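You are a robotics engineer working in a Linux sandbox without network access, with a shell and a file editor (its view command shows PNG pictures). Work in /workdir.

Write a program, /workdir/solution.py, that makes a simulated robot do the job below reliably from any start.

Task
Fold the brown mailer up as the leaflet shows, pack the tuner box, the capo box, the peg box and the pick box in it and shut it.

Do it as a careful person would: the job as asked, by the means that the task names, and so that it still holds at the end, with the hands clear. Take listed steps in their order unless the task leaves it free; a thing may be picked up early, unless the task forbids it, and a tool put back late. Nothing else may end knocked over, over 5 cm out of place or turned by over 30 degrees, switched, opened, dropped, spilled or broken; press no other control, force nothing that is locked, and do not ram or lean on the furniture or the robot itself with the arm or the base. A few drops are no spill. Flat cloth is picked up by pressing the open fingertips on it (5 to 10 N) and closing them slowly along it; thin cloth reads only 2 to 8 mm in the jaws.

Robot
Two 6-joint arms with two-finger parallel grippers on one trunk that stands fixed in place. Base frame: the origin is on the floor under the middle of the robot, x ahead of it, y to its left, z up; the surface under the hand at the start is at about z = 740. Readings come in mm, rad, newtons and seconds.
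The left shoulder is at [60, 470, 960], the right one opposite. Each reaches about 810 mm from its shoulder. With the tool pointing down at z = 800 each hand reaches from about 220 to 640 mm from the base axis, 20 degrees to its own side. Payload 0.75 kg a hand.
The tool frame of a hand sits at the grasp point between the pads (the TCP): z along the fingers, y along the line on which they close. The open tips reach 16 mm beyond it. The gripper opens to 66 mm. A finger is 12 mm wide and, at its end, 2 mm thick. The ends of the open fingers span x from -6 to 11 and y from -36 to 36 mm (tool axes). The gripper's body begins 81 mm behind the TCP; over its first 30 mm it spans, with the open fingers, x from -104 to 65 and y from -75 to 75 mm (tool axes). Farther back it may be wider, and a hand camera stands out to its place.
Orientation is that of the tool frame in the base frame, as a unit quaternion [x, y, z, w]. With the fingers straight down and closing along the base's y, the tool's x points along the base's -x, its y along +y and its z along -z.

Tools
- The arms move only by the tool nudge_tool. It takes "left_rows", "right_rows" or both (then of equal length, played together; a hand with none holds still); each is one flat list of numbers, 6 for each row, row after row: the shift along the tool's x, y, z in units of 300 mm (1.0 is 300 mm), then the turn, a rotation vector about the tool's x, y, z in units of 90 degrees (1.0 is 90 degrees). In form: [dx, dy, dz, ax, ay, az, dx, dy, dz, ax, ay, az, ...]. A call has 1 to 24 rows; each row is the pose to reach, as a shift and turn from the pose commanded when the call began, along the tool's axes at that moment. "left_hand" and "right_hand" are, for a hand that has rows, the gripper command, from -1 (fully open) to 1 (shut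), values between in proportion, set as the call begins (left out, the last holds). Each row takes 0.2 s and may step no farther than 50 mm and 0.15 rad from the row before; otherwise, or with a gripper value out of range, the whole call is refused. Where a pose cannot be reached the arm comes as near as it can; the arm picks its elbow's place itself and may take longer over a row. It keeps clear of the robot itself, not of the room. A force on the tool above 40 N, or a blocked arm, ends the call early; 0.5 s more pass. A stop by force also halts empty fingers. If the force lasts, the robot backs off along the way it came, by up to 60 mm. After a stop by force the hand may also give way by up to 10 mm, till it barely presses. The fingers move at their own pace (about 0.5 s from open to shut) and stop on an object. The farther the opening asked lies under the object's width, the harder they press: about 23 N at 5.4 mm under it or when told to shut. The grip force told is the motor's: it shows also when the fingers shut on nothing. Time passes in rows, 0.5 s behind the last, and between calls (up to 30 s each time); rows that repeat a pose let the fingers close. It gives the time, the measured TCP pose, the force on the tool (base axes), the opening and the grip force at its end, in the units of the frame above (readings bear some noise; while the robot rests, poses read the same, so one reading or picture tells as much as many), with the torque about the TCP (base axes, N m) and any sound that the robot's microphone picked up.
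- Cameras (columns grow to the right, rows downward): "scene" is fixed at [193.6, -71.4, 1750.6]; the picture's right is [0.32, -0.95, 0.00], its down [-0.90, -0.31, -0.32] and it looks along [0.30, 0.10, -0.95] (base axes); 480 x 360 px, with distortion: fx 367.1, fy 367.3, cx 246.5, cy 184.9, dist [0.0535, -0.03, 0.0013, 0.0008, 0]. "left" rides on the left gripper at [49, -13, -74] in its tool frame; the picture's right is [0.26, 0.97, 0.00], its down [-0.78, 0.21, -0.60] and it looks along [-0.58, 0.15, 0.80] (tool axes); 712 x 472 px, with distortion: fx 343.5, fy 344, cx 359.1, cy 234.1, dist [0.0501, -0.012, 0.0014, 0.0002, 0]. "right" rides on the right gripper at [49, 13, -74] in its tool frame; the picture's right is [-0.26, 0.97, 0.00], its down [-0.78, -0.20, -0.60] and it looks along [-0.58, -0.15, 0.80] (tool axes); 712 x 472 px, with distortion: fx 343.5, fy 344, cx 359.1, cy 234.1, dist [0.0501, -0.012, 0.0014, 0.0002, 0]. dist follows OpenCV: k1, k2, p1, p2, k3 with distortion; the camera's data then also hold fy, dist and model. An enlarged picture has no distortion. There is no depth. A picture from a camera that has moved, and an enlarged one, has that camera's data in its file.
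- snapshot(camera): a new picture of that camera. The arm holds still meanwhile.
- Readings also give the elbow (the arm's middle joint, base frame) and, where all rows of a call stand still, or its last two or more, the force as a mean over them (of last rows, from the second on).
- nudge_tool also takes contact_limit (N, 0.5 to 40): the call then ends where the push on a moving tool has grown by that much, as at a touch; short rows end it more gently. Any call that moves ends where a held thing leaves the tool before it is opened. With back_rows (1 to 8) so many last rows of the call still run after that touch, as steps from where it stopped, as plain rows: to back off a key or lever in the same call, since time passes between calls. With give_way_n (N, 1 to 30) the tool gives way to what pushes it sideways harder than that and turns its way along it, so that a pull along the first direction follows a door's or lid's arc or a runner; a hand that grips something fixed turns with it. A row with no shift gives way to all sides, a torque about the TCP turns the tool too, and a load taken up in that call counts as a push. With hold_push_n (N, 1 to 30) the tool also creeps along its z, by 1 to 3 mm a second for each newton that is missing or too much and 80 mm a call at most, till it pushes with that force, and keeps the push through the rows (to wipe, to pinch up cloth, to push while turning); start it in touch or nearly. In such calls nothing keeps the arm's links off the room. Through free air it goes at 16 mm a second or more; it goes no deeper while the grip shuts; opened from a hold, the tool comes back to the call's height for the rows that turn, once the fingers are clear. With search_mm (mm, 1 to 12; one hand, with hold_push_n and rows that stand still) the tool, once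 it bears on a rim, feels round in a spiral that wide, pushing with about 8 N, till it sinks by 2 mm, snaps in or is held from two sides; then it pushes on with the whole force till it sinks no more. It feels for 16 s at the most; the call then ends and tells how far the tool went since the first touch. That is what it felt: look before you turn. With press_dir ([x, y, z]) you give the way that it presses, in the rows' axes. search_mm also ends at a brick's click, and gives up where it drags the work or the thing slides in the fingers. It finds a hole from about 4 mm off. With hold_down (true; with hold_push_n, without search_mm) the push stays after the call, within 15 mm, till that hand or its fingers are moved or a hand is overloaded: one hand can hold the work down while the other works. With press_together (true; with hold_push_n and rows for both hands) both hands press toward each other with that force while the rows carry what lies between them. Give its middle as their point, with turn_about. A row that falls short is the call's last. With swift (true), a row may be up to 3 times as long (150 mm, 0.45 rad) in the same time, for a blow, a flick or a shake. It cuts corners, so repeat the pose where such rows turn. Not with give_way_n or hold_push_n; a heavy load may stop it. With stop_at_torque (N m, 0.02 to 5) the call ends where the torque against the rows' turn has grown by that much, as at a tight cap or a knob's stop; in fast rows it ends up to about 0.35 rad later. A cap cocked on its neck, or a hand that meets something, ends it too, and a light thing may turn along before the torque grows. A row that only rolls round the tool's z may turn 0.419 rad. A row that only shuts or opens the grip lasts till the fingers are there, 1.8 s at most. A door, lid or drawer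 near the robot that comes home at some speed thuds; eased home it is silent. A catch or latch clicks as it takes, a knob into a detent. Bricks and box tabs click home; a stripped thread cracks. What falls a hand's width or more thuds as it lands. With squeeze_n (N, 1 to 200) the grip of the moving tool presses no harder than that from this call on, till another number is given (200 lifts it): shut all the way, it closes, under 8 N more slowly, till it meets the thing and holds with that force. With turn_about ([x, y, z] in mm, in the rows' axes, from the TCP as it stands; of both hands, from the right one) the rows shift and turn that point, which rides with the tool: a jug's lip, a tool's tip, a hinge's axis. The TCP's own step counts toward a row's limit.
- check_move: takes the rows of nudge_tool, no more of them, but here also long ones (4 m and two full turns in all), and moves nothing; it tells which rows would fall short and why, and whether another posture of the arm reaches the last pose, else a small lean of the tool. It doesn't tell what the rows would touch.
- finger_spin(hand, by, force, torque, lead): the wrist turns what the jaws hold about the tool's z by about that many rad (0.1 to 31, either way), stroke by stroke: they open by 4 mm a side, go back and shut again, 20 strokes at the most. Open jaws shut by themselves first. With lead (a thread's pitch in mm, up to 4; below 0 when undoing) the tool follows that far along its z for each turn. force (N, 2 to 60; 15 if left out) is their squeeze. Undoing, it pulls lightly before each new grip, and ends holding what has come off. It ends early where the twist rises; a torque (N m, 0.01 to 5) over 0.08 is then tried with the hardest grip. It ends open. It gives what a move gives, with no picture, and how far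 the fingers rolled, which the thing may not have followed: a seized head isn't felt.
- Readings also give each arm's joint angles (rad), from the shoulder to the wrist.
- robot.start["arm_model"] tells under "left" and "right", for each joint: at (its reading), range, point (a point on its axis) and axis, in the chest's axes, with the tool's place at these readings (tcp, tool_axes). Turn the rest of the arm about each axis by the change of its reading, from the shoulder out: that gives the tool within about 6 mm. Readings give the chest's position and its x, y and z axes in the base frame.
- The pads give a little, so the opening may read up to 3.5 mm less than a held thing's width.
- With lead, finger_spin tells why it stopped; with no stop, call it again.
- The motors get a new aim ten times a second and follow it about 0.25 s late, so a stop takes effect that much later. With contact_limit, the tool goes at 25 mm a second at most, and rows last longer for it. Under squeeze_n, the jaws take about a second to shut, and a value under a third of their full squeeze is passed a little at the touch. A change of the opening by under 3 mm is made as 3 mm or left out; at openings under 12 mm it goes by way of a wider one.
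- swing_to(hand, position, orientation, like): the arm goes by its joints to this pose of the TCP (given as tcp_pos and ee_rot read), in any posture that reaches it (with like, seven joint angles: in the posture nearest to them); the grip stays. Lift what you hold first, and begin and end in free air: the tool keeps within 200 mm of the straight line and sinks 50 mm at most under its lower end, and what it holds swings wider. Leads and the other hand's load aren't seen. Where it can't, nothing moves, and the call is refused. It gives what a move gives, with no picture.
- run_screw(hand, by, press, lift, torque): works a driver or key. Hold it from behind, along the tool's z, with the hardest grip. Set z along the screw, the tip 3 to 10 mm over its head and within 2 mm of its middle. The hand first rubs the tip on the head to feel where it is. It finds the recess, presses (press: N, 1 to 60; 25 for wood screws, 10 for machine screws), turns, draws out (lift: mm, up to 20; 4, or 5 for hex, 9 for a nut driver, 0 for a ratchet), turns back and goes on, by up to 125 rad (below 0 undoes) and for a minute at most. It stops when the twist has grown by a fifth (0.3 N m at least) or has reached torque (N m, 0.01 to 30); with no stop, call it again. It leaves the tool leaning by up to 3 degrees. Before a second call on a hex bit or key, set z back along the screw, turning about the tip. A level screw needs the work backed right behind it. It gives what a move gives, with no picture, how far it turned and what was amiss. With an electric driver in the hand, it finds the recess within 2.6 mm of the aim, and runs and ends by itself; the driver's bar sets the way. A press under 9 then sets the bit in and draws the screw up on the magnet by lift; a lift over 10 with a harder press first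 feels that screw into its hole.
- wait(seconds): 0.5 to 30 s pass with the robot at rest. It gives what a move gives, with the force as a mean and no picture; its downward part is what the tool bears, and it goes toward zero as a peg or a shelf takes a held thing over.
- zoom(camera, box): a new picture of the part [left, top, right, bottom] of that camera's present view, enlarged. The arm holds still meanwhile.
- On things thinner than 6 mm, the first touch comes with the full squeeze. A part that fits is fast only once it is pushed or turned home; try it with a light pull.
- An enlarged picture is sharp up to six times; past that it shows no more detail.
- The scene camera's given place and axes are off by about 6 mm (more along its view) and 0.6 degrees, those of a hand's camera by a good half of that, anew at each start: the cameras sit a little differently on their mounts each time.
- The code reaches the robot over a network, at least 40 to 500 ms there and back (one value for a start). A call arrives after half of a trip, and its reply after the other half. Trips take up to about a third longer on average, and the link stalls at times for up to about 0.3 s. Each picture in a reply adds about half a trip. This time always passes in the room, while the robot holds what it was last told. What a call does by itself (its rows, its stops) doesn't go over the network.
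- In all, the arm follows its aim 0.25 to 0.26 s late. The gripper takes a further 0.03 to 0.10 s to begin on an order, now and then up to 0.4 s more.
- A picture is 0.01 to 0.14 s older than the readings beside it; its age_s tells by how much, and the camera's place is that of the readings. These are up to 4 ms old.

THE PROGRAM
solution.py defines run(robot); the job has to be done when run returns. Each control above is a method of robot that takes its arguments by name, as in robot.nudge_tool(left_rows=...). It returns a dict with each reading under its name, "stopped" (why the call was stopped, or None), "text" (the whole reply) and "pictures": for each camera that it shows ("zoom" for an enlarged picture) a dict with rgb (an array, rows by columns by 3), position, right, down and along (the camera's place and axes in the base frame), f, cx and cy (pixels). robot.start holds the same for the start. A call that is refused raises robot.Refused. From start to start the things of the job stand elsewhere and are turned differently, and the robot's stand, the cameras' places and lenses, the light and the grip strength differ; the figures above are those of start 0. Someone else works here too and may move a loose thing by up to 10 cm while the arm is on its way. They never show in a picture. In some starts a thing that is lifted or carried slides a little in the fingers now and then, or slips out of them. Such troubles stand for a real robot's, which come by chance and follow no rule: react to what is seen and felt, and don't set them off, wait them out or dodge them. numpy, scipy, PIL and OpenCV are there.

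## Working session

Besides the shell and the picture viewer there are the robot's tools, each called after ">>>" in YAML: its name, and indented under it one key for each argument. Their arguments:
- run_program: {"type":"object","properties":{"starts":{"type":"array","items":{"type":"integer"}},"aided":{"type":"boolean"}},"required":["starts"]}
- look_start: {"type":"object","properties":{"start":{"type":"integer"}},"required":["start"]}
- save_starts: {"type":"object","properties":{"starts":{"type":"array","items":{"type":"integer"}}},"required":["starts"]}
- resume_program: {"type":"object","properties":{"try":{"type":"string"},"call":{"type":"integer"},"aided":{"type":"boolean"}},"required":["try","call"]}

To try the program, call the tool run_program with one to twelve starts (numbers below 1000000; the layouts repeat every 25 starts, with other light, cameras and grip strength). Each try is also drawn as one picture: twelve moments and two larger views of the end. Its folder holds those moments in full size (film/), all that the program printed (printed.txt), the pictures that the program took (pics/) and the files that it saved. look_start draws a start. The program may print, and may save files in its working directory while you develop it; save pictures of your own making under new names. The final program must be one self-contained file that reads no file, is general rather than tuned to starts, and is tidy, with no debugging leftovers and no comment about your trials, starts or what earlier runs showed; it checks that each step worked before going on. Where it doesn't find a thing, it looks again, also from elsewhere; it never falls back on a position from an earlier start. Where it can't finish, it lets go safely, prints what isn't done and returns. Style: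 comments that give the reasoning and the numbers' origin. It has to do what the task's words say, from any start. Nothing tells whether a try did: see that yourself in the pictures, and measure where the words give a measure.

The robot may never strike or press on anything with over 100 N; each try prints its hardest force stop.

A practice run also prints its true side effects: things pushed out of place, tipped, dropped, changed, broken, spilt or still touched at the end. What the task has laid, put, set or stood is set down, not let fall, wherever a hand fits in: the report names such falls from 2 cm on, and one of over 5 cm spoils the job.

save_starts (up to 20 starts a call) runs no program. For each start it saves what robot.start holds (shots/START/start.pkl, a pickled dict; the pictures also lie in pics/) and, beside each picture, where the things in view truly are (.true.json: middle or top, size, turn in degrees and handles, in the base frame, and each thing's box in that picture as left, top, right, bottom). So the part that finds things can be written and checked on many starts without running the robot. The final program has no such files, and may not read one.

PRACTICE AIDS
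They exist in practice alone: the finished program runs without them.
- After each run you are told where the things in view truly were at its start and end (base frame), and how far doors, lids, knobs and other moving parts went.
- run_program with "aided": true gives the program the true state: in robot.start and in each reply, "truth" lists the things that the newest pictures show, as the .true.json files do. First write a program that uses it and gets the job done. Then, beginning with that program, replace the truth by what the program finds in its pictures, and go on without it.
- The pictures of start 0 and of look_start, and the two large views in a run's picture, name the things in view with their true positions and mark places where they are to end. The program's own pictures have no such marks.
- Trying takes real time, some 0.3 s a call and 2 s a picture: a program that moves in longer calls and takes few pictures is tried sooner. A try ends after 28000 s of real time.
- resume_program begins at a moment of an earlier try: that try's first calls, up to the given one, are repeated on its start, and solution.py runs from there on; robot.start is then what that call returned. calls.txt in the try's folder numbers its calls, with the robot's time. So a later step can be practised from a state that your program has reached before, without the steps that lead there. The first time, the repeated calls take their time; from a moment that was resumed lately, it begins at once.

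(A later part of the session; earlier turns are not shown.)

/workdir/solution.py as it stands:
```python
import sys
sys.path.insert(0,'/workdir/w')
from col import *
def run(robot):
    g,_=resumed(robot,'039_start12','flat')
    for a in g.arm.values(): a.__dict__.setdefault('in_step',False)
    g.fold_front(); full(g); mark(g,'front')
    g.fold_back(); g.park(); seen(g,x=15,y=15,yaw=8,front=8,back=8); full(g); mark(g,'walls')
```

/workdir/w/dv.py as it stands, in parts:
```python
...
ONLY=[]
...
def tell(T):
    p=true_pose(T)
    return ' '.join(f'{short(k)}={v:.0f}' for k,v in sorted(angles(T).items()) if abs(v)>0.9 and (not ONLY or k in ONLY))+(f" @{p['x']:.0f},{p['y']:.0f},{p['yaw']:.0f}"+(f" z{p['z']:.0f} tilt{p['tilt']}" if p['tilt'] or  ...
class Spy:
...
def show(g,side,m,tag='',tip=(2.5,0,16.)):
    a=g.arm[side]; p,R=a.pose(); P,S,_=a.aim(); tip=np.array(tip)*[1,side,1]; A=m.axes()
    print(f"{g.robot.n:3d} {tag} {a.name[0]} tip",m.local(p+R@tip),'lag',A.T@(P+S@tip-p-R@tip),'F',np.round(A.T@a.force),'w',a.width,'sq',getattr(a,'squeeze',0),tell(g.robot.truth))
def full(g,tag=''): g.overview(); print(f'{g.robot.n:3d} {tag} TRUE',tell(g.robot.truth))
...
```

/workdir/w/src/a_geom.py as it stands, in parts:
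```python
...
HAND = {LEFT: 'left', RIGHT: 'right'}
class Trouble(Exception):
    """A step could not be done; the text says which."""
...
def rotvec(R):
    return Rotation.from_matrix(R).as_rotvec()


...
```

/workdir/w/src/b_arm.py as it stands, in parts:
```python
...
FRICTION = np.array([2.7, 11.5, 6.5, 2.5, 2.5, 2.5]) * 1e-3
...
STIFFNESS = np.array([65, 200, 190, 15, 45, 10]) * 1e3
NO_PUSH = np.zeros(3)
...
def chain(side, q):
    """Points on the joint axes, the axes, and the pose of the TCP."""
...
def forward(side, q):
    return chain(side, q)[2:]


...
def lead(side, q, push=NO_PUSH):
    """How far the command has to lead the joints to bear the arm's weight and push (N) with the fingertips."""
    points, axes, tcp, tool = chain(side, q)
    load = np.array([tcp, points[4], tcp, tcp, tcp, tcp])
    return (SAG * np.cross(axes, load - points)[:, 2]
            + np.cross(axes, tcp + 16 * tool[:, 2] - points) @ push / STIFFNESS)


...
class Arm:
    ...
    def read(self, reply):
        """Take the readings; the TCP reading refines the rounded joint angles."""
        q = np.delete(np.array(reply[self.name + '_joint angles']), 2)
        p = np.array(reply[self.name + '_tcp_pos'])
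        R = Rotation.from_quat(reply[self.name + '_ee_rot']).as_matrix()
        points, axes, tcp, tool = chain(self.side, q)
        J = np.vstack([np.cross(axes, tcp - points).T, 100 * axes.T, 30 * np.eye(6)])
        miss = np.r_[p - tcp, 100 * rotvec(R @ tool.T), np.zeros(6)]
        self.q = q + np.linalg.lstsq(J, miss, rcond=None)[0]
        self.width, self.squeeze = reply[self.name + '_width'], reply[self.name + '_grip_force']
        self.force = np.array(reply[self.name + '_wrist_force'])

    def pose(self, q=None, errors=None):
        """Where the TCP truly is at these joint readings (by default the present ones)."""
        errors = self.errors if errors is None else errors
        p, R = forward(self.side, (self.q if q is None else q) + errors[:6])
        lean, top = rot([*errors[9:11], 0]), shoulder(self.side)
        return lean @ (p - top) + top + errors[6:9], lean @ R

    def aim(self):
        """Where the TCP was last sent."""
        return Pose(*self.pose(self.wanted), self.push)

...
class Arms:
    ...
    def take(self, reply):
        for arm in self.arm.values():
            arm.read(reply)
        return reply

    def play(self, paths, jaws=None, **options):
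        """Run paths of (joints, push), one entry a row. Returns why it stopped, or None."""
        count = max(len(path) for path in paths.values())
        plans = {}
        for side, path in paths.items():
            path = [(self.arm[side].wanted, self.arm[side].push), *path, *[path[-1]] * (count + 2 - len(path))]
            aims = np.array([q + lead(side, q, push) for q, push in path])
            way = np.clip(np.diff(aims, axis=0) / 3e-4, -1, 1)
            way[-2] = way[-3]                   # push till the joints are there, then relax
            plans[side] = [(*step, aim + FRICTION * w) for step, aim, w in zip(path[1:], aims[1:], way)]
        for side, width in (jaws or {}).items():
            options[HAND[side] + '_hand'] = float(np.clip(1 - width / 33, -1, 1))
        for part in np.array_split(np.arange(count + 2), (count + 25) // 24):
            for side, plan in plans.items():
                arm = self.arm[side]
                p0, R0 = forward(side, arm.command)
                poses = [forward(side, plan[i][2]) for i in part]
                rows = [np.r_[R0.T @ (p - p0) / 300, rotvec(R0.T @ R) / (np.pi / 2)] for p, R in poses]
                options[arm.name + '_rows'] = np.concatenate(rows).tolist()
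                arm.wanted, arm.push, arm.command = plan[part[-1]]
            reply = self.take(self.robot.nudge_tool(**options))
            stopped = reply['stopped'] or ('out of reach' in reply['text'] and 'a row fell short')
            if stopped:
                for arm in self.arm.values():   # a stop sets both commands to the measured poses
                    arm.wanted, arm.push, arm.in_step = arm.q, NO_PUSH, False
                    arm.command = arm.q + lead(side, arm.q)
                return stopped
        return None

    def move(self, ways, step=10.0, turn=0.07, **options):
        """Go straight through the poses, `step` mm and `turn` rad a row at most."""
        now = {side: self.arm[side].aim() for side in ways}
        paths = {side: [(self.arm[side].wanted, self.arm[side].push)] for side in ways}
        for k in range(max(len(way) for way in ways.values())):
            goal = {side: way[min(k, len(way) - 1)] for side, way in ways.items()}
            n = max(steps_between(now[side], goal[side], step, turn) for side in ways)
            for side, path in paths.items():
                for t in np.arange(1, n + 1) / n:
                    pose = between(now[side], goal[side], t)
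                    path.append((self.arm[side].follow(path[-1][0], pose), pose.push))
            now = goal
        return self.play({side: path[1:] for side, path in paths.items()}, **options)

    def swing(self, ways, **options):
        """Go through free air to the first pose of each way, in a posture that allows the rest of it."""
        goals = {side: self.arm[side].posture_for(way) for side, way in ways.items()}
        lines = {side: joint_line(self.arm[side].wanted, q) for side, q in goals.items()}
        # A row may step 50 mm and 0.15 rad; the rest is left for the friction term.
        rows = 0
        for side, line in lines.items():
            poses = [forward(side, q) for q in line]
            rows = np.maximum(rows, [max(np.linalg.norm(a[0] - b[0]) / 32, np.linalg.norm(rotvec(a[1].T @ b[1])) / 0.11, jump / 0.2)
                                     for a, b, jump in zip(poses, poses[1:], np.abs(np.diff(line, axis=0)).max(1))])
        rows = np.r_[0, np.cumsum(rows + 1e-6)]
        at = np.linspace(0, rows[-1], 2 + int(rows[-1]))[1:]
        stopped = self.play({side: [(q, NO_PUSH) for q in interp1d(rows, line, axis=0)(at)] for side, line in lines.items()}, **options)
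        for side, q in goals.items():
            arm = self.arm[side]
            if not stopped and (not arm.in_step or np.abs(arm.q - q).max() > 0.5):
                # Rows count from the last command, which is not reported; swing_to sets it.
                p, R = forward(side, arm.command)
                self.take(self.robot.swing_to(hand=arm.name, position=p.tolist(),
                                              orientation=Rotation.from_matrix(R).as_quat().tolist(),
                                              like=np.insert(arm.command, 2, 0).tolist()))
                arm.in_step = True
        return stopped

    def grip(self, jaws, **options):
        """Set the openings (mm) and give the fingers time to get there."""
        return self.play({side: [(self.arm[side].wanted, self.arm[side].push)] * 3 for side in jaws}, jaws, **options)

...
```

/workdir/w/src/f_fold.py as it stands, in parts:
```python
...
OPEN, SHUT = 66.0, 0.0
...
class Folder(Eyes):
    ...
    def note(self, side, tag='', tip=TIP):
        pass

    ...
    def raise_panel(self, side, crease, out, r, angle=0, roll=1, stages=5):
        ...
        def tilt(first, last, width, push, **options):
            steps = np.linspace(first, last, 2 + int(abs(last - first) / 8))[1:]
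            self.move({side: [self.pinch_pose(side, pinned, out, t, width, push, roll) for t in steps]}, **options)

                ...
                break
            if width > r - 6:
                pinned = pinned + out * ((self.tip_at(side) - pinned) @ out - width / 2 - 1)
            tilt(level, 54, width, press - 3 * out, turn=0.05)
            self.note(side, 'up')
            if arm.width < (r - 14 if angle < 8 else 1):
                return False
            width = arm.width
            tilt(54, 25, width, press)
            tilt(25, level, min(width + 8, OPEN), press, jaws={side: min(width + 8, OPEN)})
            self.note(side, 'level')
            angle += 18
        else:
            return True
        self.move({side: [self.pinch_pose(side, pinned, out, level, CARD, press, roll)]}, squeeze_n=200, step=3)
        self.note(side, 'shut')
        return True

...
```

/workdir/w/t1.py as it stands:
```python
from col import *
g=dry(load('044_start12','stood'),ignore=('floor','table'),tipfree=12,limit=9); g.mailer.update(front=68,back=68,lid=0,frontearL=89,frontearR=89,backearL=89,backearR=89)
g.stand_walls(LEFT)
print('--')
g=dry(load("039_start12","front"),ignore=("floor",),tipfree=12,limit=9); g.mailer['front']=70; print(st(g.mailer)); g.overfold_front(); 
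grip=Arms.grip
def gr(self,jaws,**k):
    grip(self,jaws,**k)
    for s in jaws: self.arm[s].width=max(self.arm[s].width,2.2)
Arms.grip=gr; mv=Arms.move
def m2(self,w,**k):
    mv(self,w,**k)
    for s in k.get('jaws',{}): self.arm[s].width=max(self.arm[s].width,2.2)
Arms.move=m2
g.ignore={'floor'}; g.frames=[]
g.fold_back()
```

>>> resume_program:
  try: "runs/039_start12"
  call: 62
  aided: true

```text
start 12: the program crashed; ended at 273 s after 41 calls; force stops 2, the hardest at 40 N; side effects: starter box is still touched; picture: runs/046_start12/film.png
truly, at the start (base frame, mm): brown mailer middle [364.0, 46.0, 741.0], turned -64.0 degrees; tuner box middle [396.0, 298.0, 750.0], turned -52.0 degrees; brown mailer inside top [368.0, 48.0, 743.0], turned -64.0 degrees; capo box middle [679.0, 251.0, 749.0], turned -105.0 degrees; peg box middle [641.0, -289.0, 750.0], turned -62.0 degrees; pick box middle [402.0, -353.0, 749.0], turned -76.0 degrees; brown mailer right front ear middle [339.0, -92.0, 741.0], turned to -0.0 degrees (shut 90.0, open 0.0); brown mailer right inner wall middle [444.0, -120.0, 741.0], turned to 0.0 degrees (shut 90.0, open 0.0); brown mailer right wall top middle [431.0, -92.0, 741.0], turned to 0.0 degrees (shut 90.0, open 0.0); brown mailer right outer wall middle [417.0, -64.0, 741.0], turned to -0.0 degrees (shut 90.0, open 0.0); brown mailer right back ear middle [488.0, -21.0, 741.0], turned to 0.0 degrees (shut 90.0, open 0.0); brown mailer left outer wall middle [311.0, 156.0, 741.0], turned to -0.0 degrees (shut 90.0, open 0.0); brown mailer left wall top middle [297.0, 185.0, 741.0], turned to 0.0 degrees (shut 90.0, open 0.0); brown mailer front wall middle [289.0, 10.0, 741.0], turned to 0.0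 degrees (shut 90.0, open 0.0); brown mailer left back ear middle [389.0, 185.0, 741.0], turned to 0.0 degrees (shut 90.0, open 0.0); brown mailer left front ear middle [240.0, 114.0, 741.0], turned to -0.0 degrees (shut 90.0, open 0.0)
truly, at the end (base frame, mm): brown mailer middle [355.0, 22.0, 741.0], turned -112.0 degrees; tuner box middle [396.0, 298.0, 750.0], turned -52.0 degrees; brown mailer inside top [359.0, 21.0, 743.0], turned -112.0 degrees; capo box middle [679.0, 251.0, 749.0], turned -105.0 degrees; peg box middle [641.0, -289.0, 750.0], turned -62.0 degrees; pick box middle [402.0, -353.0, 749.0], turned -76.0 degrees; brown mailer back wall middle [433.0, -10.0, 741.0], turned to 0.0 degrees (shut 90.0, open 0.0); brown mailer lid middle [509.0, -41.0, 742.0], turned to 0.0 degrees (shut 90.0, open 0.0); brown mailer front wall middle [279.0, 54.0, 747.0], turned to 11.2 degrees (shut 90.0, open 0.0); brown mailer left outer wall middle [402.0, 135.0, 742.0], turned to 0.5 degrees (shut 90.0, open 0.0); brown mailer right lid wing middle [471.0, -137.0, 742.0], turned to 0.1 degrees (shut 90.0, open 0.0); brown mailer right back ear middle [388.0, -115.0, 742.0], turned to 0.0 degrees (shut 90.0, open 0.0); brown mailer left back ear middle [476.0, 96.0, 742.0], turned to 0.4 degrees (shut 90.0, open 0.0); brown mailer left front ear middle [323.0, 159.0, 747.0], turned to 0.1 degrees (shut 90.0, open 0.0); brown mailer left wall top middle [414.0, 164.0, 742.0], turned to 0.4 degrees (shut 90.0, open 0.0); brown mailer tuck flap middle [582.0, -72.0, 742.0], turned to 0.2 degrees (shut 90.0, open 0.0)
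truly, parts that move: brown mailer right front ear turns from 90 (shut) to 0 (open) degrees: -0 at the start, -0 to 0.3 on the way, 0.2 at the end; brown mailer right inner wall turns from 90 (shut) to 0 (open) degrees: 0 at the start, 0 to 0 on the way, -0 at the end; brown mailer right wall top turns from 90 (shut) to 0 (open) degrees: 0 at the start, 0 to 0.2 on the way, 0 at the end; brown mailer right outer wall turns from 90 (shut) to 0 (open) degrees: -0 at the start, -0 to 1.9 on the way, 0.1 at the end; brown mailer right back ear turns from 90 (shut) to 0 (open) degrees: 0 at the start, 0 to 0 on the way, 0 at the end; brown mailer left outer wall turns from 90 (shut) to 0 (open) degrees: -0 at the start, -0 to 2.3 on the way, 0.5 at the end; brown mailer left wall top turns from 90 (shut) to 0 (open) degrees: 0 at the start, 0 to 0.6 on the way, 0.4 at the end; brown mailer front wall turns from 90 (shut) to 0 (open) degrees: 0 at the start, 0 to 54.6 on the way, 11.2 at the end
d l tip [-8.2 62.2  1.9] lag [ 3.2 -2.2  1.1] F [-8.  5. 28.] w 33.7 sq 0.0 front=12 @357,23,-18
 81 closed l tip [-8.7 62.2  1.9] lag [ 3.7 -2.2  1.1] F [-17.  11.  28.] w 21.0 sq 0.1 front=12 @357,23,-18
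 82 held l tip [-8.7 62.2  1.9] lag [ 3.7 -2.2  1.1] F [-17.  11.  28.] w 21.0 sq 0.1 front=12 @357,23,-18
  !! call 83 STOP stopped in row 2 (left hand): the force on the tool passed its limit at 40 N (the readings are from after the stop); the commanded pose is now the measured one
 84 released l tip [-1.5 60.4  6. ] lag [-3.5 -0.4  3. ] F [ 6. -7. -1.] w 65.8 sq 0.0 front=5 @368,20,-17 z743 tilt1
 87 gripped l tip [-55.4  59.4   5.3] lag [-0.3  0.6  1.2] F [-1.  1.  2.] w 0.0 sq 16.2 front=4 @372,17,-24 z743 tilt1
 88  TRUE front=4 @372,17,-24 z743 tilt1
== mark front call 88
 89 lifted l tip [-56.1  60.8  61.5] lag [ 0.9 -1.5  3.8] F [ 0.  0. -2.] w 0.0 sq 16.0 front=11 @370,19,-25
 93 under r tip [150.1 -97.    7.4] lag [ 0.5 -0.4 -1.8] F [-1.  0. -0.] w 49.6 sq 0.1 front=11 @370,19,-25
 94 carried r tip [141.4 -68.9  -3.8] lag [2.2 0.7 3.8] F [-1. -0. -1.] w 49.6 sq 0.0 front=6 @371,18,-24 z748 tilt6
 99 over l tip [ 21.1 -10.    5.5] lag [-0.2 -0.  -0.1] F [-0. -1.  1.] w 0.0 sq 16.4 front=11 @354,24,-23
100 break l tip [11.1 -5.4 -5.4] lag [ 6.1 -4.6  8.4] F [-2.  1.  1.] w 0.0 sq 16.2 front=11 @354,24,-23
100 break r tip [139.7 -65.5  25.6] lag [ 1.2 -2.7 -2.7] F [-1.  0. -2.] w 49.6 sq 0.1 front=11 @354,24,-23
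101 break l tip [11.6 -4.9 -1.2] lag [ 4.1 -5.1  4.3] F [-4.  7. 10.] w 0.0 sq 16.6 front=11 @354,24,-23
101 break r tip [131.8 -65.7  46.8] lag [ 0.8 -2.5 -2.5] F [ 4.  1. -2.] w 49.6 sq 0.0 front=11 @354,24,-23
102 break l tip [12.6 -6.1  5.6] lag [ 2.4 -3.9 -2.6] F [-9. 11. 20.] w 0.0 sq 16.8 front=11 @355,23,-22
102 break r tip [116.1 -65.3  69.3] lag [-0.6 -2.8 -3.3] F [ 1.  1. -2.] w 49.6 sq 0.1 front=11 @355,23,-22
103 gripped r tip [106.4 -72.8  74. ] lag [-1.7  0.8  0.4] F [-3. -3.  1.] w 0.0 sq 16.5 front=11 @355,22,-22
Traceback (most recent call last):
  File "solution.py", line 8, in run
    g.fold_back(); g.park(); seen(g,x=15,y=15,yaw=8,front=8,back=8); full(g); mark(g,'walls')
    ~~~~~~~~~~~^^
  File "/workdir/w/src/f_fold.py", line 196, in fold_back
    raise Trouble('lid missed')
a_geom.Trouble: lid missed
```

```bash
cd /workdir; head -22 runs/046_start12/printed.txt | cut -c1-200; echo; sed -n 1,30p runs/039_start12/printed.txt | cut -c1-200; sed -n 58,75p runs/039_start12/calls.txt; sed -n 60,75p runs/046_start12/calls.txt
```

```text
 64 down l tip [-85.9  61.7   2.2] lag [ 1.7 -1.7 -0.7] F [-2.  2. 24.] w 65.2 sq 0.1  @359,38,-8
 66 pinched l tip [-83.1  61.7   2.1] lag [-1.1 -1.7 -0.6] F [-2.  3. 20.] w 58.0 sq 7.9  @358,38,-8
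 68 up l tip [-69.2  61.6  25.6] lag [-1.5 -1.6  1.6] F [-12.   4.  26.] w 55.9 sq 7.9 front=55 @359,37,-8
  !! call 70 STOP stopped in row 2 (left hand): the force on the tool passed its limit at 40 N (the readings are from after the stop); the commanded pose is now the measured one
 70 level l tip [-79.1  60.8  16.6] lag [-0. -0.  0.] F [ 4. -5. -0.] w 58.7 sq 0.1 front=24 @361,36,-8
 72 pinched l tip [-79.   61.2  16.2] lag [-0.1 -0.4  0.4] F [ 2. -1.  0.] w 0.0 sq 7.4 front=23 @362,36,-8
 73 shut l tip [-69.7  61.8   3.4] lag [14.2 -1.8 -0.5] F [-13.   9.  32.] w 0.0 sq 7.8 front=13 outL=2 outR=2 @370,33,-9 z754 tilt13
 74 fork l tip [-69.2  61.8   3.6] lag [3.2 0.  1.2] F [-11.   4.  15.] w 0.0 sq 7.7 front=4 outL=1 outR=1 @371,33,-9 z745 tilt4
 75 forked l tip [-70.8  62.3   4.1] lag [ 0.4 -0.5  2.3] F [ 3. -3.  4.] w 0.0 sq 7.6 front=5 outL=1 @370,33,-10 z747 tilt5
 78 tilted l tip [-5.2 60.4  2.6] lag [ 0.2 -0.4  0.4] F [-13.   6.  22.] w 62.4 sq 0.0 front=12 @360,21,-18
 79 closed l tip [-7.5 61.7  2.3] lag [ 2.5 -1.7  0.7] F [-12.   6.  25.] w 47.3 sq 0.1 front=12 @358,22,-18
 80 closed l tip [-8.2 62.2  1.9] lag [ 3.2 -2.2  1.1] F [-8.  5. 28.] w 33.7 sq 0.0 front=12 @357,23,-18
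 81 closed l tip [-8.7 62.2  1.9] lag [ 3.7 -2.2  1.1] F [-17.  11.  28.] w 21.0 sq 0.1 front=12 @357,23,-18
 82 held l tip [-8.7 62.2  1.9] lag [ 3.7 -2.2  1.1] F [-17.  11.  28.] w 21.0 sq 0.1 front=12 @357,23,-18
  !! call 83 STOP stopped in row 2 (left hand): the force on the tool passed its limit at 40 N (the readings are from after the stop); the commanded pose is now the measured one
 84 released l tip [-1.5 60.4  6. ] lag [-3.5 -0.4  3. ] F [ 6. -7. -1.] w 65.8 sq 0.0 front=5 @368,20,-17 z743 tilt1
 87 gripped l tip [-55.4  59.4   5.3] lag [-0.3  0.6  1.2] F [-1.  1.  2.] w 0.0 sq 16.2 front=4 @372,17,-24 z743 tilt1
 88  TRUE front=4 @372,17,-24 z743 tilt1
== mark front call 88
 89 lifted l tip [-56.1  60.8  61.5] lag [ 0.9 -1.5  3.8] F [ 0.  0. -2.] w 0.0 sq 16.0 front=11 @370,19,-25
 93 under r tip [150.1 -97.    7.4] lag [ 0.5 -0.4 -1.8] F [-1.  0. -0.] w 49.6 sq 0.1 front=11 @370,19,-25
 94 carried r tip [141.4 -68.9  -3.8] lag [2.2 0.7 3.8] F [-1. -0. -1.] w 49.6 sq 0.0 front=6 @371,18,-24 z748 tilt6

== mark cal call 46
 54  SEEN x=358.9 y=41.6 yaw=-3.3 agree 334 0.99 | TRUE  @363,37,-4
 62  SEEN x=354.7 y=42.3 yaw=-7.3 agree 334 0.98 | TRUE  @359,38,-8
== mark flat call 62
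 64 down l tip [-86.   62.1   2. ] lag [ 1.8 -2.1 -0.5] F [-2.  1. 24.] w 65.1 sq 0.0  @359,38,-8
 66 pinched l tip [-82.7  62.4   2.3] lag [-1.5 -2.4 -0.7] F [-2.  3. 21.] w 58.1 sq 7.0  @358,38,-8
 68 up l tip [-68.5  62.1  25.8] lag [-1.8 -2.1  1.5] F [-0. -5. 24.] w 55.9 sq 7.2 front=55 @360,37,-8
 70 level l tip [-84.5  61.1   2.3] lag [-1.2 -1.1 -0.7] F [ 3. -2. 19.] w 64.3 sq 1.2 front=25 @361,36,-8
 72 pinched l tip [-81.8  62.1   2.2] lag [-3.9 -2.1 -0.6] F [ 4. -3. 16.] w 48.6 sq 7.6 front=24 @357,38,-7
 74 up l tip [-66.9  62.4  22.7] lag [-0.7 -2.4  0.8] F [-11.   4.  27.] w 46.1 sq 6.7 front=80 @360,36,-8
 76 level l tip [-80.8  61.2   2.2] lag [ 0.1 -1.2 -0.4] F [ 0. -0. 17.] w 54.5 sq 0.2 front=39 @360,36,-8
 78 pinched l tip [-71.   63.9   3.7] lag [-9.7 -3.9 -1.9] F [ 5. -1. 18.] w 2.9 sq 13.0 front=80 @344,40,-8
 79 shut l tip [-66.1  61.    3.4] lag [11.  -1.  -0.5] F [-10.   7.  25.] w 2.1 sq 20.8 front=86 @347,36,-8
 80 fork l tip [-62.4  61.4   4.3] lag [-0.1 -0.4  0.5] F [-4.  1. 13.] w 2.0 sq 20.7 front=130 @349,36,-9
== mark front call 82
 84 lifted l tip [-55.1  64.1  62.3] lag [-0.7 -0.3  2.5] F [ 3. -3. -4.] w 2.0 sq 21.2 back=1 front=80 @346,38,-8 z788 tilt11
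 87 under r tip [ 154.3 -101.5    4.9] lag [-3.7  4.2  0.6] F [-3. -3.  0.] w 50.3 sq 0.4 back=1 front=81 lid=1 wingR=2 @349,40,-6 z790 tilt11
 88 carried r tip [142.9 -70.   -5.2] lag [0.7 1.8 5.2] F [ 5.  5. -7.] w 50.3 sq 0.6 back=2 front=102 lid=1 outerL=1 wingR=3 @346,39,-7 z758 tilt17
 92 over l tip [ 31.  -10.1   3.3] lag [-0.7  0.1 -1.2] F [-2.  2.  1.] w 0.0 sq 15.9 back=2 front=77 lid=1 outerL=1 wingR=2 @355,38,-9 z760 tilt17
 93 break l tip [28.5 -9.7  4.7] lag [-1.1 -0.3 -1.8] F [ 3. -2.  5.] w 0.0 sq 16.2 back=12 front=77 lid=3 outerL=1 wingR=1 @354,40,-9 z754 tilt13
 93 break r tip [138.  -68.3  19.5] lag [3.  0.1 3.3] F [-1.  1. -6.] w 50.8 sq 1.4 back=12 front=77 lid=3 outerL=1 wingR=1 @354,40,-9 z754 tilt13
 94 break l tip [26.7 -9.5  5.3] lag [-0.9 -0.5 -2.2] F [1. 1. 8.] w 0.0 sq 16.2 back=26 front=77 lid=4 outerL=2 wingR=1 @353,40,-9 z748 tilt7
 94 break r tip [130.4 -68.9  39. ] lag [2.1 0.7 5.3] F [ 4.  3. -8.] w 51.0 sq 1.7 back=26 front=77 lid=4 outerL=2 wingR=1 @353,40,-9 z748 tilt7
 95 break l tip [24.  -9.2  4.8] lag [ 1.  -0.8 -1.8] F [-2.  2. 11.] w 0.0 sq 16.5 back=45 front=77 lid=4 wingR=1 @352,41,-10
 95 break r tip [118.7 -69.1  64.7] lag [-3.2  0.9  1.2] F [ 4.  2. -4.] w 50.7 sq 1.3 back=45 front=77 lid=4 wingR=1 @352,41,-10
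 96 gripped r tip [107.2 -72.2  76.1] lag [-2.5  0.2 -1.6] F [-3. -1.  0.] w 2.2 sq 21.1 back=53 front=77 lid=4 wingR=1 @350,40,-11
 97 up r tip [ 91.6 -72.9  84.9] lag [-3.1  0.9 -1.8] F [5. 5. 0.] w 2.2 sq 21.5 back=62 front=77 lid=6 wingR=1 @350,40,-12
 99 alone r tip [ 85.9 -72.   83.3] lag [ 2.6 -0.  -0.2] F [1. 1. 1.] w 2.1 sq 21.3 back=57 lid=9 outerR=1 wingR=1 @335,39,-9 z743 tilt1
100 drag r tip [ 65.9 -71.7  83.4] lag [ 4.9 -0.3  4.8] F [4. 3. 1.] w 2.2 sq 20.8 back=56 lid=20 wingR=1 @323,33,-6 z742 tilt1
101 drag r tip [ 46.5 -71.2  84. ] lag [ 6.  -0.8  5.4] F [2. 3. 0.] w 2.2 sq 21.3 back=55 front=76 lid=33 outerR=1 wingR=1 @314,27,-3 z743 tilt1
58 144.8 s nudge_tool
59 148.7 s nudge_tool
60 149.1 s snapshot
61 150.1 s zoom
62 151.0 s zoom
63 155.7 s nudge_tool
64 159.6 s nudge_tool
65 166.3 s nudge_tool
66 168.2 s nudge_tool
67 171.7 s nudge_tool
68 175.2 s nudge_tool
69 178.0 s nudge_tool
70 180.9 s nudge_tool
71 184.2 s nudge_tool
72 186.1 s nudge_tool
73 189.6 s nudge_tool
74 193.0 s nudge_tool
75 195.9 s nudge_tool
60 149.1 s snapshot
61 150.1 s zoom
62 151.0 s zoom
63 155.7 s nudge_tool
64 159.6 s nudge_tool
65 166.3 s nudge_tool
66 168.2 s nudge_tool
67 172.3 s nudge_tool
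68 175.8 s nudge_tool
69 178.7 s nudge_tool
70 180.0 s nudge_tool
71 184.6 s nudge_tool
72 186.4 s nudge_tool
73 189.1 s nudge_tool
74 193.4 s nudge_tool
75 197.2 s nudge_tool
```

```bash
cd /workdir/w; python - <<'E'
s=open('src/b_arm.py').read()
s=s.replace('''        self.force = np.array(reply[self.name + '_wrist_force'])
''','''        self.force = np.array(reply[self.name + '_wrist_force'])
        self.torque = 1000 * np.array(reply[self.name + '_ft_torque'])

    def guess_command(self):
        """After a stop the command isn't told, but the forces read are the motors', which follow from their lag."""
        points, axes, tcp, _ = chain(self.side, self.q)
        effort = np.cross(axes, tcp - points) @ self.force + axes @ self.torque
        return self.q + lead(self.side, self.q) - effort / STIFFNESS
''')
i=s.index("    def play(self"); j=s.index("    def move(self")
s=s[:i]+'''    def send(self, paths, **options):
        """Run paths of (joints, push), one entry a row. Returns the rows done and why it stopped, or None."""
        count = max(len(path) for path in paths.values())
        plans = {}
        for side, path in paths.items():
            path = [(self.arm[side].wanted, self.arm[side].push), *path, *[path[-1]] * (count + 2 - len(path))]
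            aims = np.array([q + lead(side, q, push) for q, push in path])
            way = np.clip(np.diff(aims, axis=0) / 3e-4, -1, 1)
            way[-2] = way[-3]                   # push till the joints are there, then relax
            plans[side] = [(*step, aim + FRICTION * w) for step, aim, w in zip(path[1:], aims[1:], way)]
        for part in np.array_split(np.arange(count + 2), (count + 25) // 24):
            for side, plan in plans.items():
                arm = self.arm[side]
                p0, R0 = forward(side, arm.command)
                poses = [forward(side, plan[i][2]) for i in part]
                rows = [np.r_[R0.T @ (p - p0) / 300, rotvec(R0.T @ R) / (np.pi / 2)] for p, R in poses]
                options[arm.name + '_rows'] = np.concatenate(rows).tolist()
            reply = self.take(self.robot.nudge_tool(**options))
            stopped = reply['stopped'] or ('out of reach' in reply['text'] and 'a row fell short')
            if stopped:
                for arm in self.arm.values():   # a stop sets both commands to the measured poses
                    arm.wanted, arm.push, arm.command, arm.in_step = arm.q, NO_PUSH, arm.guess_command(), False
                row = re.search(r'row (\\d+)', stopped)
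                return part[0] + (int(row.group(1)) - 1 if row else 0), stopped
            for side, plan in plans.items():
                self.arm[side].wanted, self.arm[side].push, self.arm[side].command = plan[part[-1]]
        return count, None

    def play(self, paths, jaws=None, **options):
        """Like send, but goes on after a force stop that happens on the path.

        The force read includes up to 20 N of joint friction, so a firm press can trip the limit."""
        for side, width in (jaws or {}).items():
            options[HAND[side] + '_hand'] = float(np.clip(1 - width / 33, -1, 1))
        holding = {side: [(arm.wanted, arm.push)] for side, arm in self.arm.items() if arm.push.any()}
        for _ in range(3):
            done, stopped = self.send(paths, **options)
            if not stopped:
                return
            paths = {side: path[max(0, min(done - 1, len(path) - 1)):] for side, path in {**holding, **paths}.items()}
            off = max(np.linalg.norm(forward(side, path[0][0])[0] - forward(side, self.arm[side].q)[0]) for side, path in paths.items())
            if 'force' not in stopped or off > 15 or not holding and not any(path[0][1].any() for path in paths.values()):
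                break
            paths = {side: [(path[0][0], 0.4 * path[0][1])] + [(q, 0.85 * push) for q, push in path] for side, path in paths.items()}
        raise Trouble('the move was stopped: ' + stopped)

'''+s[j:]
s=s.replace("        return self.play({side: path[1:] for side","        self.play({side: path[1:] for side")
s=s.replace("        stopped = self.play({side: [(q, NO_PUSH)","        self.play({side: [(q, NO_PUSH)").replace("if not stopped and (not arm.in_step or np.abs(arm.q - q).max() > 0.5):","if not arm.in_step or np.abs(arm.q - q).max() > 0.5:").replace("                arm.in_step = True\n        return stopped\n","                arm.in_step = True\n")
s=s.replace("        return self.play({side: [(self.arm[side].wanted","        self.play({side: [(self.arm[side].wanted")
open('src/b_arm.py','w').write(s)
s=open('src/a_geom.py').read()
s="import re\n"+s
open('src/a_geom.py','w').write(s)
s=open('src/f_fold.py').read()
s=s.replace("tilt(54, 25, width, press)\n            tilt(25, level, min(width + 8, OPEN), press, jaws={side: min(width + 8, OPEN)})","tilt(54, 25, width, 0.8 * press, turn=0.05)\n            tilt(25, level, min(width + 8, OPEN), 0.8 * press, jaws={side: min(width + 8, OPEN)})")
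s=s.replace("            self.note(side, 'level')\n            angle += 18","            self.move({side: [self.arm[side].aim()._replace(push=press)]})\n            self.note(side, 'level')\n            angle += 18")
open('src/f_fold.py','w').write(s)
s=open('dv.py').read()
s=s.replace("'sq',getattr(a,'squeeze',0),tell","'sq',getattr(a,'squeeze',0),*(['cmd',forward(side,a.guess_command())[0]-forward(side,a.command)[0]] if 'cmd' in ONLY else []),tell").replace("(not ONLY or k in ONLY)","(not set(ONLY)-{'cmd'} or k in ONLY)")
open('dv.py','w').write(s)
E
sed -i "s/    g.fold_front();/    ONLY.append('cmd'); g.fold_front();/" ../solution.py; python t1.py >/dev/null
```

```text
(no output)
```

>>> resume_program:
  try: "runs/039_start12"
  call: 62
  aided: true

```text
start 12: the program ran to its end; ended at 355 s after 70 calls; force stops 1, the hardest at 40 N; side effects: none; picture: runs/047_start12/film.png
truly, at the start (base frame, mm): brown mailer middle [364.0, 46.0, 741.0], turned -64.0 degrees; tuner box middle [396.0, 298.0, 750.0], turned -52.0 degrees; brown mailer inside top [368.0, 48.0, 743.0], turned -64.0 degrees; capo box middle [679.0, 251.0, 749.0], turned -105.0 degrees; peg box middle [641.0, -289.0, 750.0], turned -62.0 degrees; pick box middle [402.0, -353.0, 749.0], turned -76.0 degrees; brown mailer right front ear middle [339.0, -92.0, 741.0], turned to -0.0 degrees (shut 90.0, open 0.0); brown mailer right inner wall middle [444.0, -120.0, 741.0], turned to 0.0 degrees (shut 90.0, open 0.0); brown mailer right wall top middle [431.0, -92.0, 741.0], turned to 0.0 degrees (shut 90.0, open 0.0); brown mailer right outer wall middle [417.0, -64.0, 741.0], turned to -0.0 degrees (shut 90.0, open 0.0); brown mailer right back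 ear middle [488.0, -21.0, 741.0], turned to 0.0 degrees (shut 90.0, open 0.0); brown mailer left outer wall middle [311.0, 156.0, 741.0], turned to -0.0 degrees (shut 90.0, open 0.0); brown mailer left wall top middle [297.0, 185.0, 741.0], turned to 0.0 degrees (shut 90.0, open 0.0); brown mailer front wall middle [289.0, 10.0, 741.0], turned to 0.0 degrees (shut 90.0, open 0.0); brown mailer left back ear middle [389.0, 185.0, 741.0], turned to 0.0 degrees (shut 90.0, open 0.0); brown mailer left front ear middle [240.0, 114.0, 741.0], turned to -0.0 degrees (shut 90.0, open 0.0)
truly, at the end (base frame, mm): brown mailer middle [300.0, 14.0, 741.0], turned -88.0 degrees; tuner box middle [396.0, 298.0, 750.0], turned -52.0 degrees; brown mailer inside top [304.0, 14.0, 743.0], turned -88.0 degrees; capo box middle [679.0, 251.0, 749.0], turned -105.0 degrees; peg box middle [641.0, -289.0, 750.0], turned -62.0 degrees; pick box middle [402.0, -353.0, 749.0], turned -76.0 degrees; brown mailer left inner wall middle [294.0, 199.0, 742.0], turned to -0.1 degrees (shut 90.0, open 0.0); brown mailer left wall top middle [295.0, 168.0, 742.0], turned to 0.1 degrees (shut 90.0, open 0.0); brown mailer right inner wall middle [305.0, -171.0, 743.0], turned to 0.2 degrees (shut 90.0, open 0.0); brown mailer left lid wing middle [411.0, 120.0, 815.0], turned to -1.3 degrees (shut 90.0, open 0.0); brown mailer left front ear middle [236.0, 127.0, 768.0], turned to 0.1 degrees (shut 90.0, open 0.0); brown mailer left outer wall middle [296.0, 136.0, 742.0], turned to 0.0 degrees (shut 90.0, open 0.0); brown mailer right wall top middle [304.0, -140.0, 742.0], turned to 0.3 degrees (shut 90.0, open 0.0); brown mailer left back ear middle [377.0, 131.0, 751.0], turned to 0.5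 degrees (shut 90.0, open 0.0); brown mailer right front ear middle [242.0, -102.0, 768.0], turned to -0.6 degrees (shut 90.0, open 0.0); brown mailer right lid wing middle [417.0, -85.0, 815.0], turned to -1.4 degrees (shut 90.0, open 0.0)
truly, parts that move: brown mailer right front ear turns from 90 (shut) to 0 (open) degrees: -0 at the start, -6.4 to -0 on the way, -0.6 at the end; brown mailer right inner wall turns from 90 (shut) to 0 (open) degrees: 0 at the start, -0.1 to 0.2 on the way, 0.2 at the end; brown mailer right wall top turns from 90 (shut) to 0 (open) degrees: 0 at the start, -0.8 to 0.3 on the way, 0.3 at the end; brown mailer right outer wall turns from 90 (shut) to 0 (open) degrees: -0 at the start, -0 to 1.7 on the way, 0.5 at the end; brown mailer right back ear turns from 90 (shut) to 0 (open) degrees: 0 at the start, 0 to 0.6 on the way, 0.6 at the end; brown mailer left outer wall turns from 90 (shut) to 0 (open) degrees: -0 at the start, -0 to 0.9 on the way, 0 at the end; brown mailer left wall top turns from 90 (shut) to 0 (open) degrees: 0 at the start, 0 to 0.6 on the way, 0.1 at the end; brown mailer front wall turns from 90 (shut) to 0 (open) degrees: 0 at the start, 0 to 137.2 on the way, 79.4 at the end
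 front=80 lid=9 wingR=3 @328,38,-9
111 break r tip [122.4 -69.8  68.8] lag [-6.9  1.6 -2.8] F [ 7.  3. -5.] w 51.0 sq 0.7 cmd [-14.    6.    1.2] back=34 front=80 lid=9 wingR=3 @328,38,-9
112 gripped r tip [109.3 -69.7  80.7] lag [-4.6 -2.3 -6.2] F [0. 1. 2.] w 2.2 sq 20.9 cmd [-2.1 -2.6 -5.1] back=39 front=80 lid=14 wingR=1 @328,37,-9
113 up r tip [ 97.5 -72.6  88.5] lag [-6.2  0.6 -6.7] F [7. 1. 4.] w 2.2 sq 20.9 cmd [-16.3  -0.8 -10. ] back=43 front=80 lid=21 wingR=1 @329,36,-10
114 up r tip [ 83.5 -72.6  95.1] lag [-6.7  0.6 -8.2] F [10.  4.  6.] w 2.2 sq 20.7 cmd [-22.8  -2.8 -13.6] back=46 front=80 lid=32 wingR=1 @329,36,-10
115 up r tip [ 68.7 -72.1  99.1] lag [-7.   0.1 -9.8] F [8. 3. 9.] w 2.2 sq 21.2 cmd [-15.8  -5.6 -13.9] back=50 front=80 lid=40 wingR=1 @329,36,-10
116 up r tip [ 53.8 -71.9  97.8] lag [-7.5 -0.1 -8.8] F [ 9.  6. 11.] w 2.9 sq 20.8 cmd [-17.8  -6.9 -16.7] back=51 front=80 lid=53 @329,36,-10
119 alone r tip [ 39.6 -74.1  81.6] lag [6.7 2.1 7.4] F [ 1. -0.  5.] w 2.0 sq 21.3 cmd [-3.  -2.1 -4.8] back=28 lid=68 wingR=-1 @287,34,-7
120 drag r tip [ 21.1 -73.1  75.3] lag [10.1  1.1 10.8] F [1. 2. 2.] w 2.0 sq 21.0 cmd [ 0.3 -2.5 -2.1] back=23 front=79 lid=83 wingR=-1 @275,26,-3
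121 drag r tip [  5.1 -72.3  68.6] lag [11.9  0.3 12. ] F [1. 1. 1.] w 2.2 sq 20.8 cmd [-5.1  0.8 -2.2] back=22 front=79 lid=96 wingR=-1 @264,17,1 z745 tilt3
122 drag r tip [ -8.5 -72.2  59.4] lag [12.3  0.2 13.3] F [-1. -1.  2.] w 2.2 sq 20.7 cmd [-0.5  0.5 -1.9] back=22 front=79 lid=110 wingR=-1 @256,4,5 z750 tilt8
123 drag r tip [-16.6 -73.6  49.6] lag [ 8.8  1.6 13. ] F [2. 1. 1.] w 2.7 sq 21.2 cmd [-6.2  1.7 -2.3] back=22 front=79 lid=124 wingR=-1 @255,3,6 z753 tilt12
124 drag r tip [-24.4 -73.9  40.6] lag [ 6.9  1.9 10.1] F [ 1. -0.  4.] w 2.9 sq 21.1 cmd [-2.7 -0.4 -3.5] back=14 front=79 lid=135 wingR=-2 @251,3,6 z748 tilt7
125 drag r tip [-24.4 -73.9  40.6] lag [ 6.9  1.9 10.1] F [ 1. -0.  4.] w 2.9 sq 21.1 cmd [-2.7 -0.4 -3.5] back=15 front=79 lid=135 wingR=-2 @251,3,6 z748 tilt7
127 back r tip [ 59.4 -72.4  87.9] lag [0.7 0.4 1.5] F [-3. -1.  1.] w 2.0 sq 20.9 cmd [ 8.9 -1.7  3.3] back=21 lid=64 outR=2 wingL=-1 wingR=-1 @298,15,2 z753 tilt5
129 off r tip [  64.9 -140.2  119.2] lag [-1.   0.8  2.9] F [ 2.  2. -2.] w 30.0 sq 0.1 cmd [-2.1 -0.5 -0.3] back=20 front=79 lid=65 wingR=-1 @300,14,2
131  SEEN x=330.4 y=18.4 yaw=-1.3 front=104 back=82 agree 396 0.13 | TRUE wingL=-1 wingR=-1 @300,14,2
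132  TRUE wingL=-1 wingR=-1 @300,14,2
== mark walls call 132
```

```bash
cd /workdir; head -36 runs/047_start12/printed.txt | cut -c1-200
```

```text
 64 down l tip [-85.5  61.    2.2] lag [ 1.3 -1.  -0.7] F [-1.  1. 22.] w 65.4 sq 0.1 cmd [-2.7  4.5 -7. ]  @359,37,-8
 66 pinched l tip [-83.8  61.    2.1] lag [-0.4 -1.  -0.6] F [-2.  3. 20.] w 57.5 sq 7.9 cmd [-0.7  1.1 -4.6]  @357,37,-8
 68 up l tip [-70.6  61.2  25.6] lag [-1.  -1.2  1.5] F [-12.   3.  24.] w 55.6 sq 8.4 cmd [ 22.6  13.9 -17.9] front=54 @358,36,-8
 71 level l tip [-85.6  60.9   2.3] lag [-1.2 -0.9 -0.7] F [ 4. -3. 17.] w 63.4 sq 0.0 cmd [-7.9  8.  -6.6] front=25 @360,36,-8
 73 pinched l tip [-82.2  63.1   2.2] lag [-4.7 -3.1 -0.6] F [ 5. -3. 17.] w 48.7 sq 8.4 cmd [-10.1   9.2  -7.7] front=24 @357,37,-7
 75 up l tip [-67.4  63.6  22.5] lag [-1.6 -3.6  1.1] F [-9.  3. 26.] w 46.9 sq 9.4 cmd [ 15.   10.4 -19.2] front=80 @359,36,-8
 78 level l tip [-81.3  62.5   2.3] lag [-1.3 -2.5 -0.6] F [-2.  3. 19.] w 55.4 sq 0.4 cmd [-4.5  1.5 -4.8] front=46 @356,35,-8
 80 pinched l tip [-72.7  64.4   3.3] lag [-9.8 -4.4 -1.6] F [ 6. -1. 16.] w 2.7 sq 13.0 cmd [-10.6   5.4  -6.5] front=83 @342,39,-8
 81 shut l tip [-67.3  60.7   3.4] lag [10.7 -0.7 -0.5] F [-9.  6. 25.] w 2.1 sq 20.7 cmd [ 6.3 -0.5 -3.7] front=87 @346,34,-8
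 82 fork l tip [-63.7  61.    4.3] lag [ 0.1 -0.3  0.5] F [-9.  6. 16.] w 2.0 sq 21.3 cmd [12.7 -2.3 -7.2] front=130 @348,33,-9
 83 forked l tip [-68.5  62.2   4.9] lag [ 0.5 -1.5  1.5] F [ 3. -3.  6.] w 2.0 sq 20.9 cmd [-5.4  8.  -8.3] front=82 @345,36,-8
 86 tilted l tip [-5.3 62.9  2.7] lag [ 0.3 -2.9  0.3] F [-7.  5. 21.] w 61.7 sq 0.0 cmd [ 8.5  0.5 -9.7] front=98 @346,36,-8
 87 closed l tip [-6.9 63.2  2.3] lag [ 1.9 -3.2  0.7] F [-2. -1. 25.] w 47.0 sq 0.1 cmd [  9.9  16.3 -17.2] front=112 @346,36,-8
 88 closed l tip [-8.  63.7  2.5] lag [ 3.  -3.7  0.5] F [-15.   9.  26.] w 35.8 sq 0.0 cmd [ 23.7   3.5 -11.4] front=126 @346,36,-8
  !! call 89 STOP stopped in row 4 (left hand): the force on the tool passed its limit at 40 N (the readings are from after the stop); the commanded pose is now the measured one
 90 closed l tip [-11.5  61.8   4.3] lag [ 6.5 -1.8 -1.3] F [-4.  2. 20.] w 27.4 sq 1.2 cmd [ 3.5  6.6 -9.9] front=137 fEL=-5 fER=-5 @347,35,-8
 91 held l tip [-11.5  61.8   4.3] lag [ 6.5 -1.8 -1.3] F [-4.  2. 20.] w 27.4 sq 1.2 cmd [ 3.5  6.6 -9.9] front=137 fEL=-5 fER=-5 @347,35,-8
 93 released l tip [-12.9  57.6   9.3] lag [ 7.9  2.4 -0.3] F [ 5. -4. -3.] w 65.9 sq 0.0 cmd [-15.9   5.6  -1.4] front=80 @349,33,-8
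 96 gripped l tip [-64.5  59.9   7.3] lag [ 8.9  0.1 -0.8] F [ 1. -1. -0.] w 2.0 sq 21.0 cmd [-10.4   5.3  -1.7] front=89 @340,34,-8
 97  TRUE front=89 @340,34,-8
== mark front call 97
 98 lifted l tip [-70.7  58.8  69.3] lag [ 6.4  1.1 -2. ] F [ 2. -2. -3.] w 2.0 sq 20.6 cmd [-11.7   2.1   1.1] front=81 @331,34,-8 z793 tilt12
102 under r tip [ 160.1 -107.5    5.1] lag [-9.5 10.1  0.4] F [-2. -5.  0.] w 51.0 sq 0.9 cmd [9.  0.9 7.9] back=1 front=81 lid=2 @335,37,-5 z793 tilt13
103 carried r tip [140.3 -68.9  -3.2] lag [3.3 0.6 3.2] F [ 1.  2. -5.] w 50.5 sq 0.3 cmd [-8.3  4.5  4.7] back=3 front=101 lid=2 wingR=3 @330,34,-8 z760 tilt14
108 over l tip [ 19.7 -10.3   6. ] lag [ 1.2  0.3 -0.6] F [-2.  3.  1.] w 0.0 sq 16.5 cmd [ 1.7 -4.1  4.4] back=2 front=80 lid=2 wingR=2 @331,34,-7 z757 tilt16
109 break l tip [15.1 -7.8  0.2] lag [ 2.1 -2.2  2.7] F [-1.  3.  5.] w 0.0 sq 16.5 cmd [-0.2 -3.4  1.1] back=20 front=80 lid=6 wingR=1 @330,37,-7 z747 tilt6
109 break r tip [136.3 -66.3  21.7] lag [ 4.7 -1.8  1.1] F [ 1.  1. -6.] w 51.1 sq 1.2 cmd [-5.3  5.5  6.7] back=20 front=80 lid=6 wingR=1 @330,37,-7 z747 tilt6
110 break l tip [11.7 -7.  -1.1] lag [ 4.1 -3.   4.2] F [-2.  4.  6.] w 0.0 sq 16.3 cmd [ 0.5 -4.2  3.2] back=30 front=80 lid=7 wingR=1 @327,39,-8
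110 break r tip [131.8 -67.1  42.4] lag [ 0.7 -1.1  1.8] F [ 4.  4. -6.] w 51.0 sq 0.9 cmd [-9.1  4.6  2.6] back=30 front=80 lid=7 wingR=1 @327,39,-8
111 break l tip [12.3 -8.2  5.6] lag [ 2.7 -1.8 -2.6] F [-7.  8. 20.] w 0.0 sq 16.1 cmd [-2.  -1.1 -4.6] back=34 front=80 lid=9 wingR=3 @328,38,-9
111 break r tip [122.4 -69.8  68.8] lag [-6.9  1.6 -2.8] F [ 7.  3. -5.] w 51.0 sq 0.7 cmd [-14.    6.    1.2] back=34 front=80 lid=9 wingR=3 @328,38,-9
112 gripped r tip [109.3 -69.7  80.7] lag [-4.6 -2.3 -6.2] F [0. 1. 2.] w 2.2 sq 20.9 cmd [-2.1 -2.6 -5.1] back=39 front=80 lid=14 wingR=1 @328,37,-9
113 up r tip [ 97.5 -72.6  88.5] lag [-6.2  0.6 -6.7] F [7. 1. 4.] w 2.2 sq 20.9 cmd [-16.3  -0.8 -10. ] back=43 front=80 lid=21 wingR=1 @329,36,-10
114 up r tip [ 83.5 -72.6  95.1] lag [-6.7  0.6 -8.2] F [10.  4.  6.] w 2.2 sq 20.7 cmd [-22.8  -2.8 -13.6] back=46 front=80 lid=32 wingR=1 @329,36,-10
115 up r tip [ 68.7 -72.1  99.1] lag [-7.   0.1 -9.8] F [8. 3. 9.] w 2.2 sq 21.2 cmd [-15.8  -5.6 -13.9] back=50 front=80 lid=40 wingR=1 @329,36,-10
116 up r tip [ 53.8 -71.9  97.8] lag [-7.5 -0.1 -8.8] F [ 9.  6. 11.] w 2.9 sq 20.8 cmd [-17.8  -6.9 -16.7] back=51 front=80 lid=53 @329,36,-10
```

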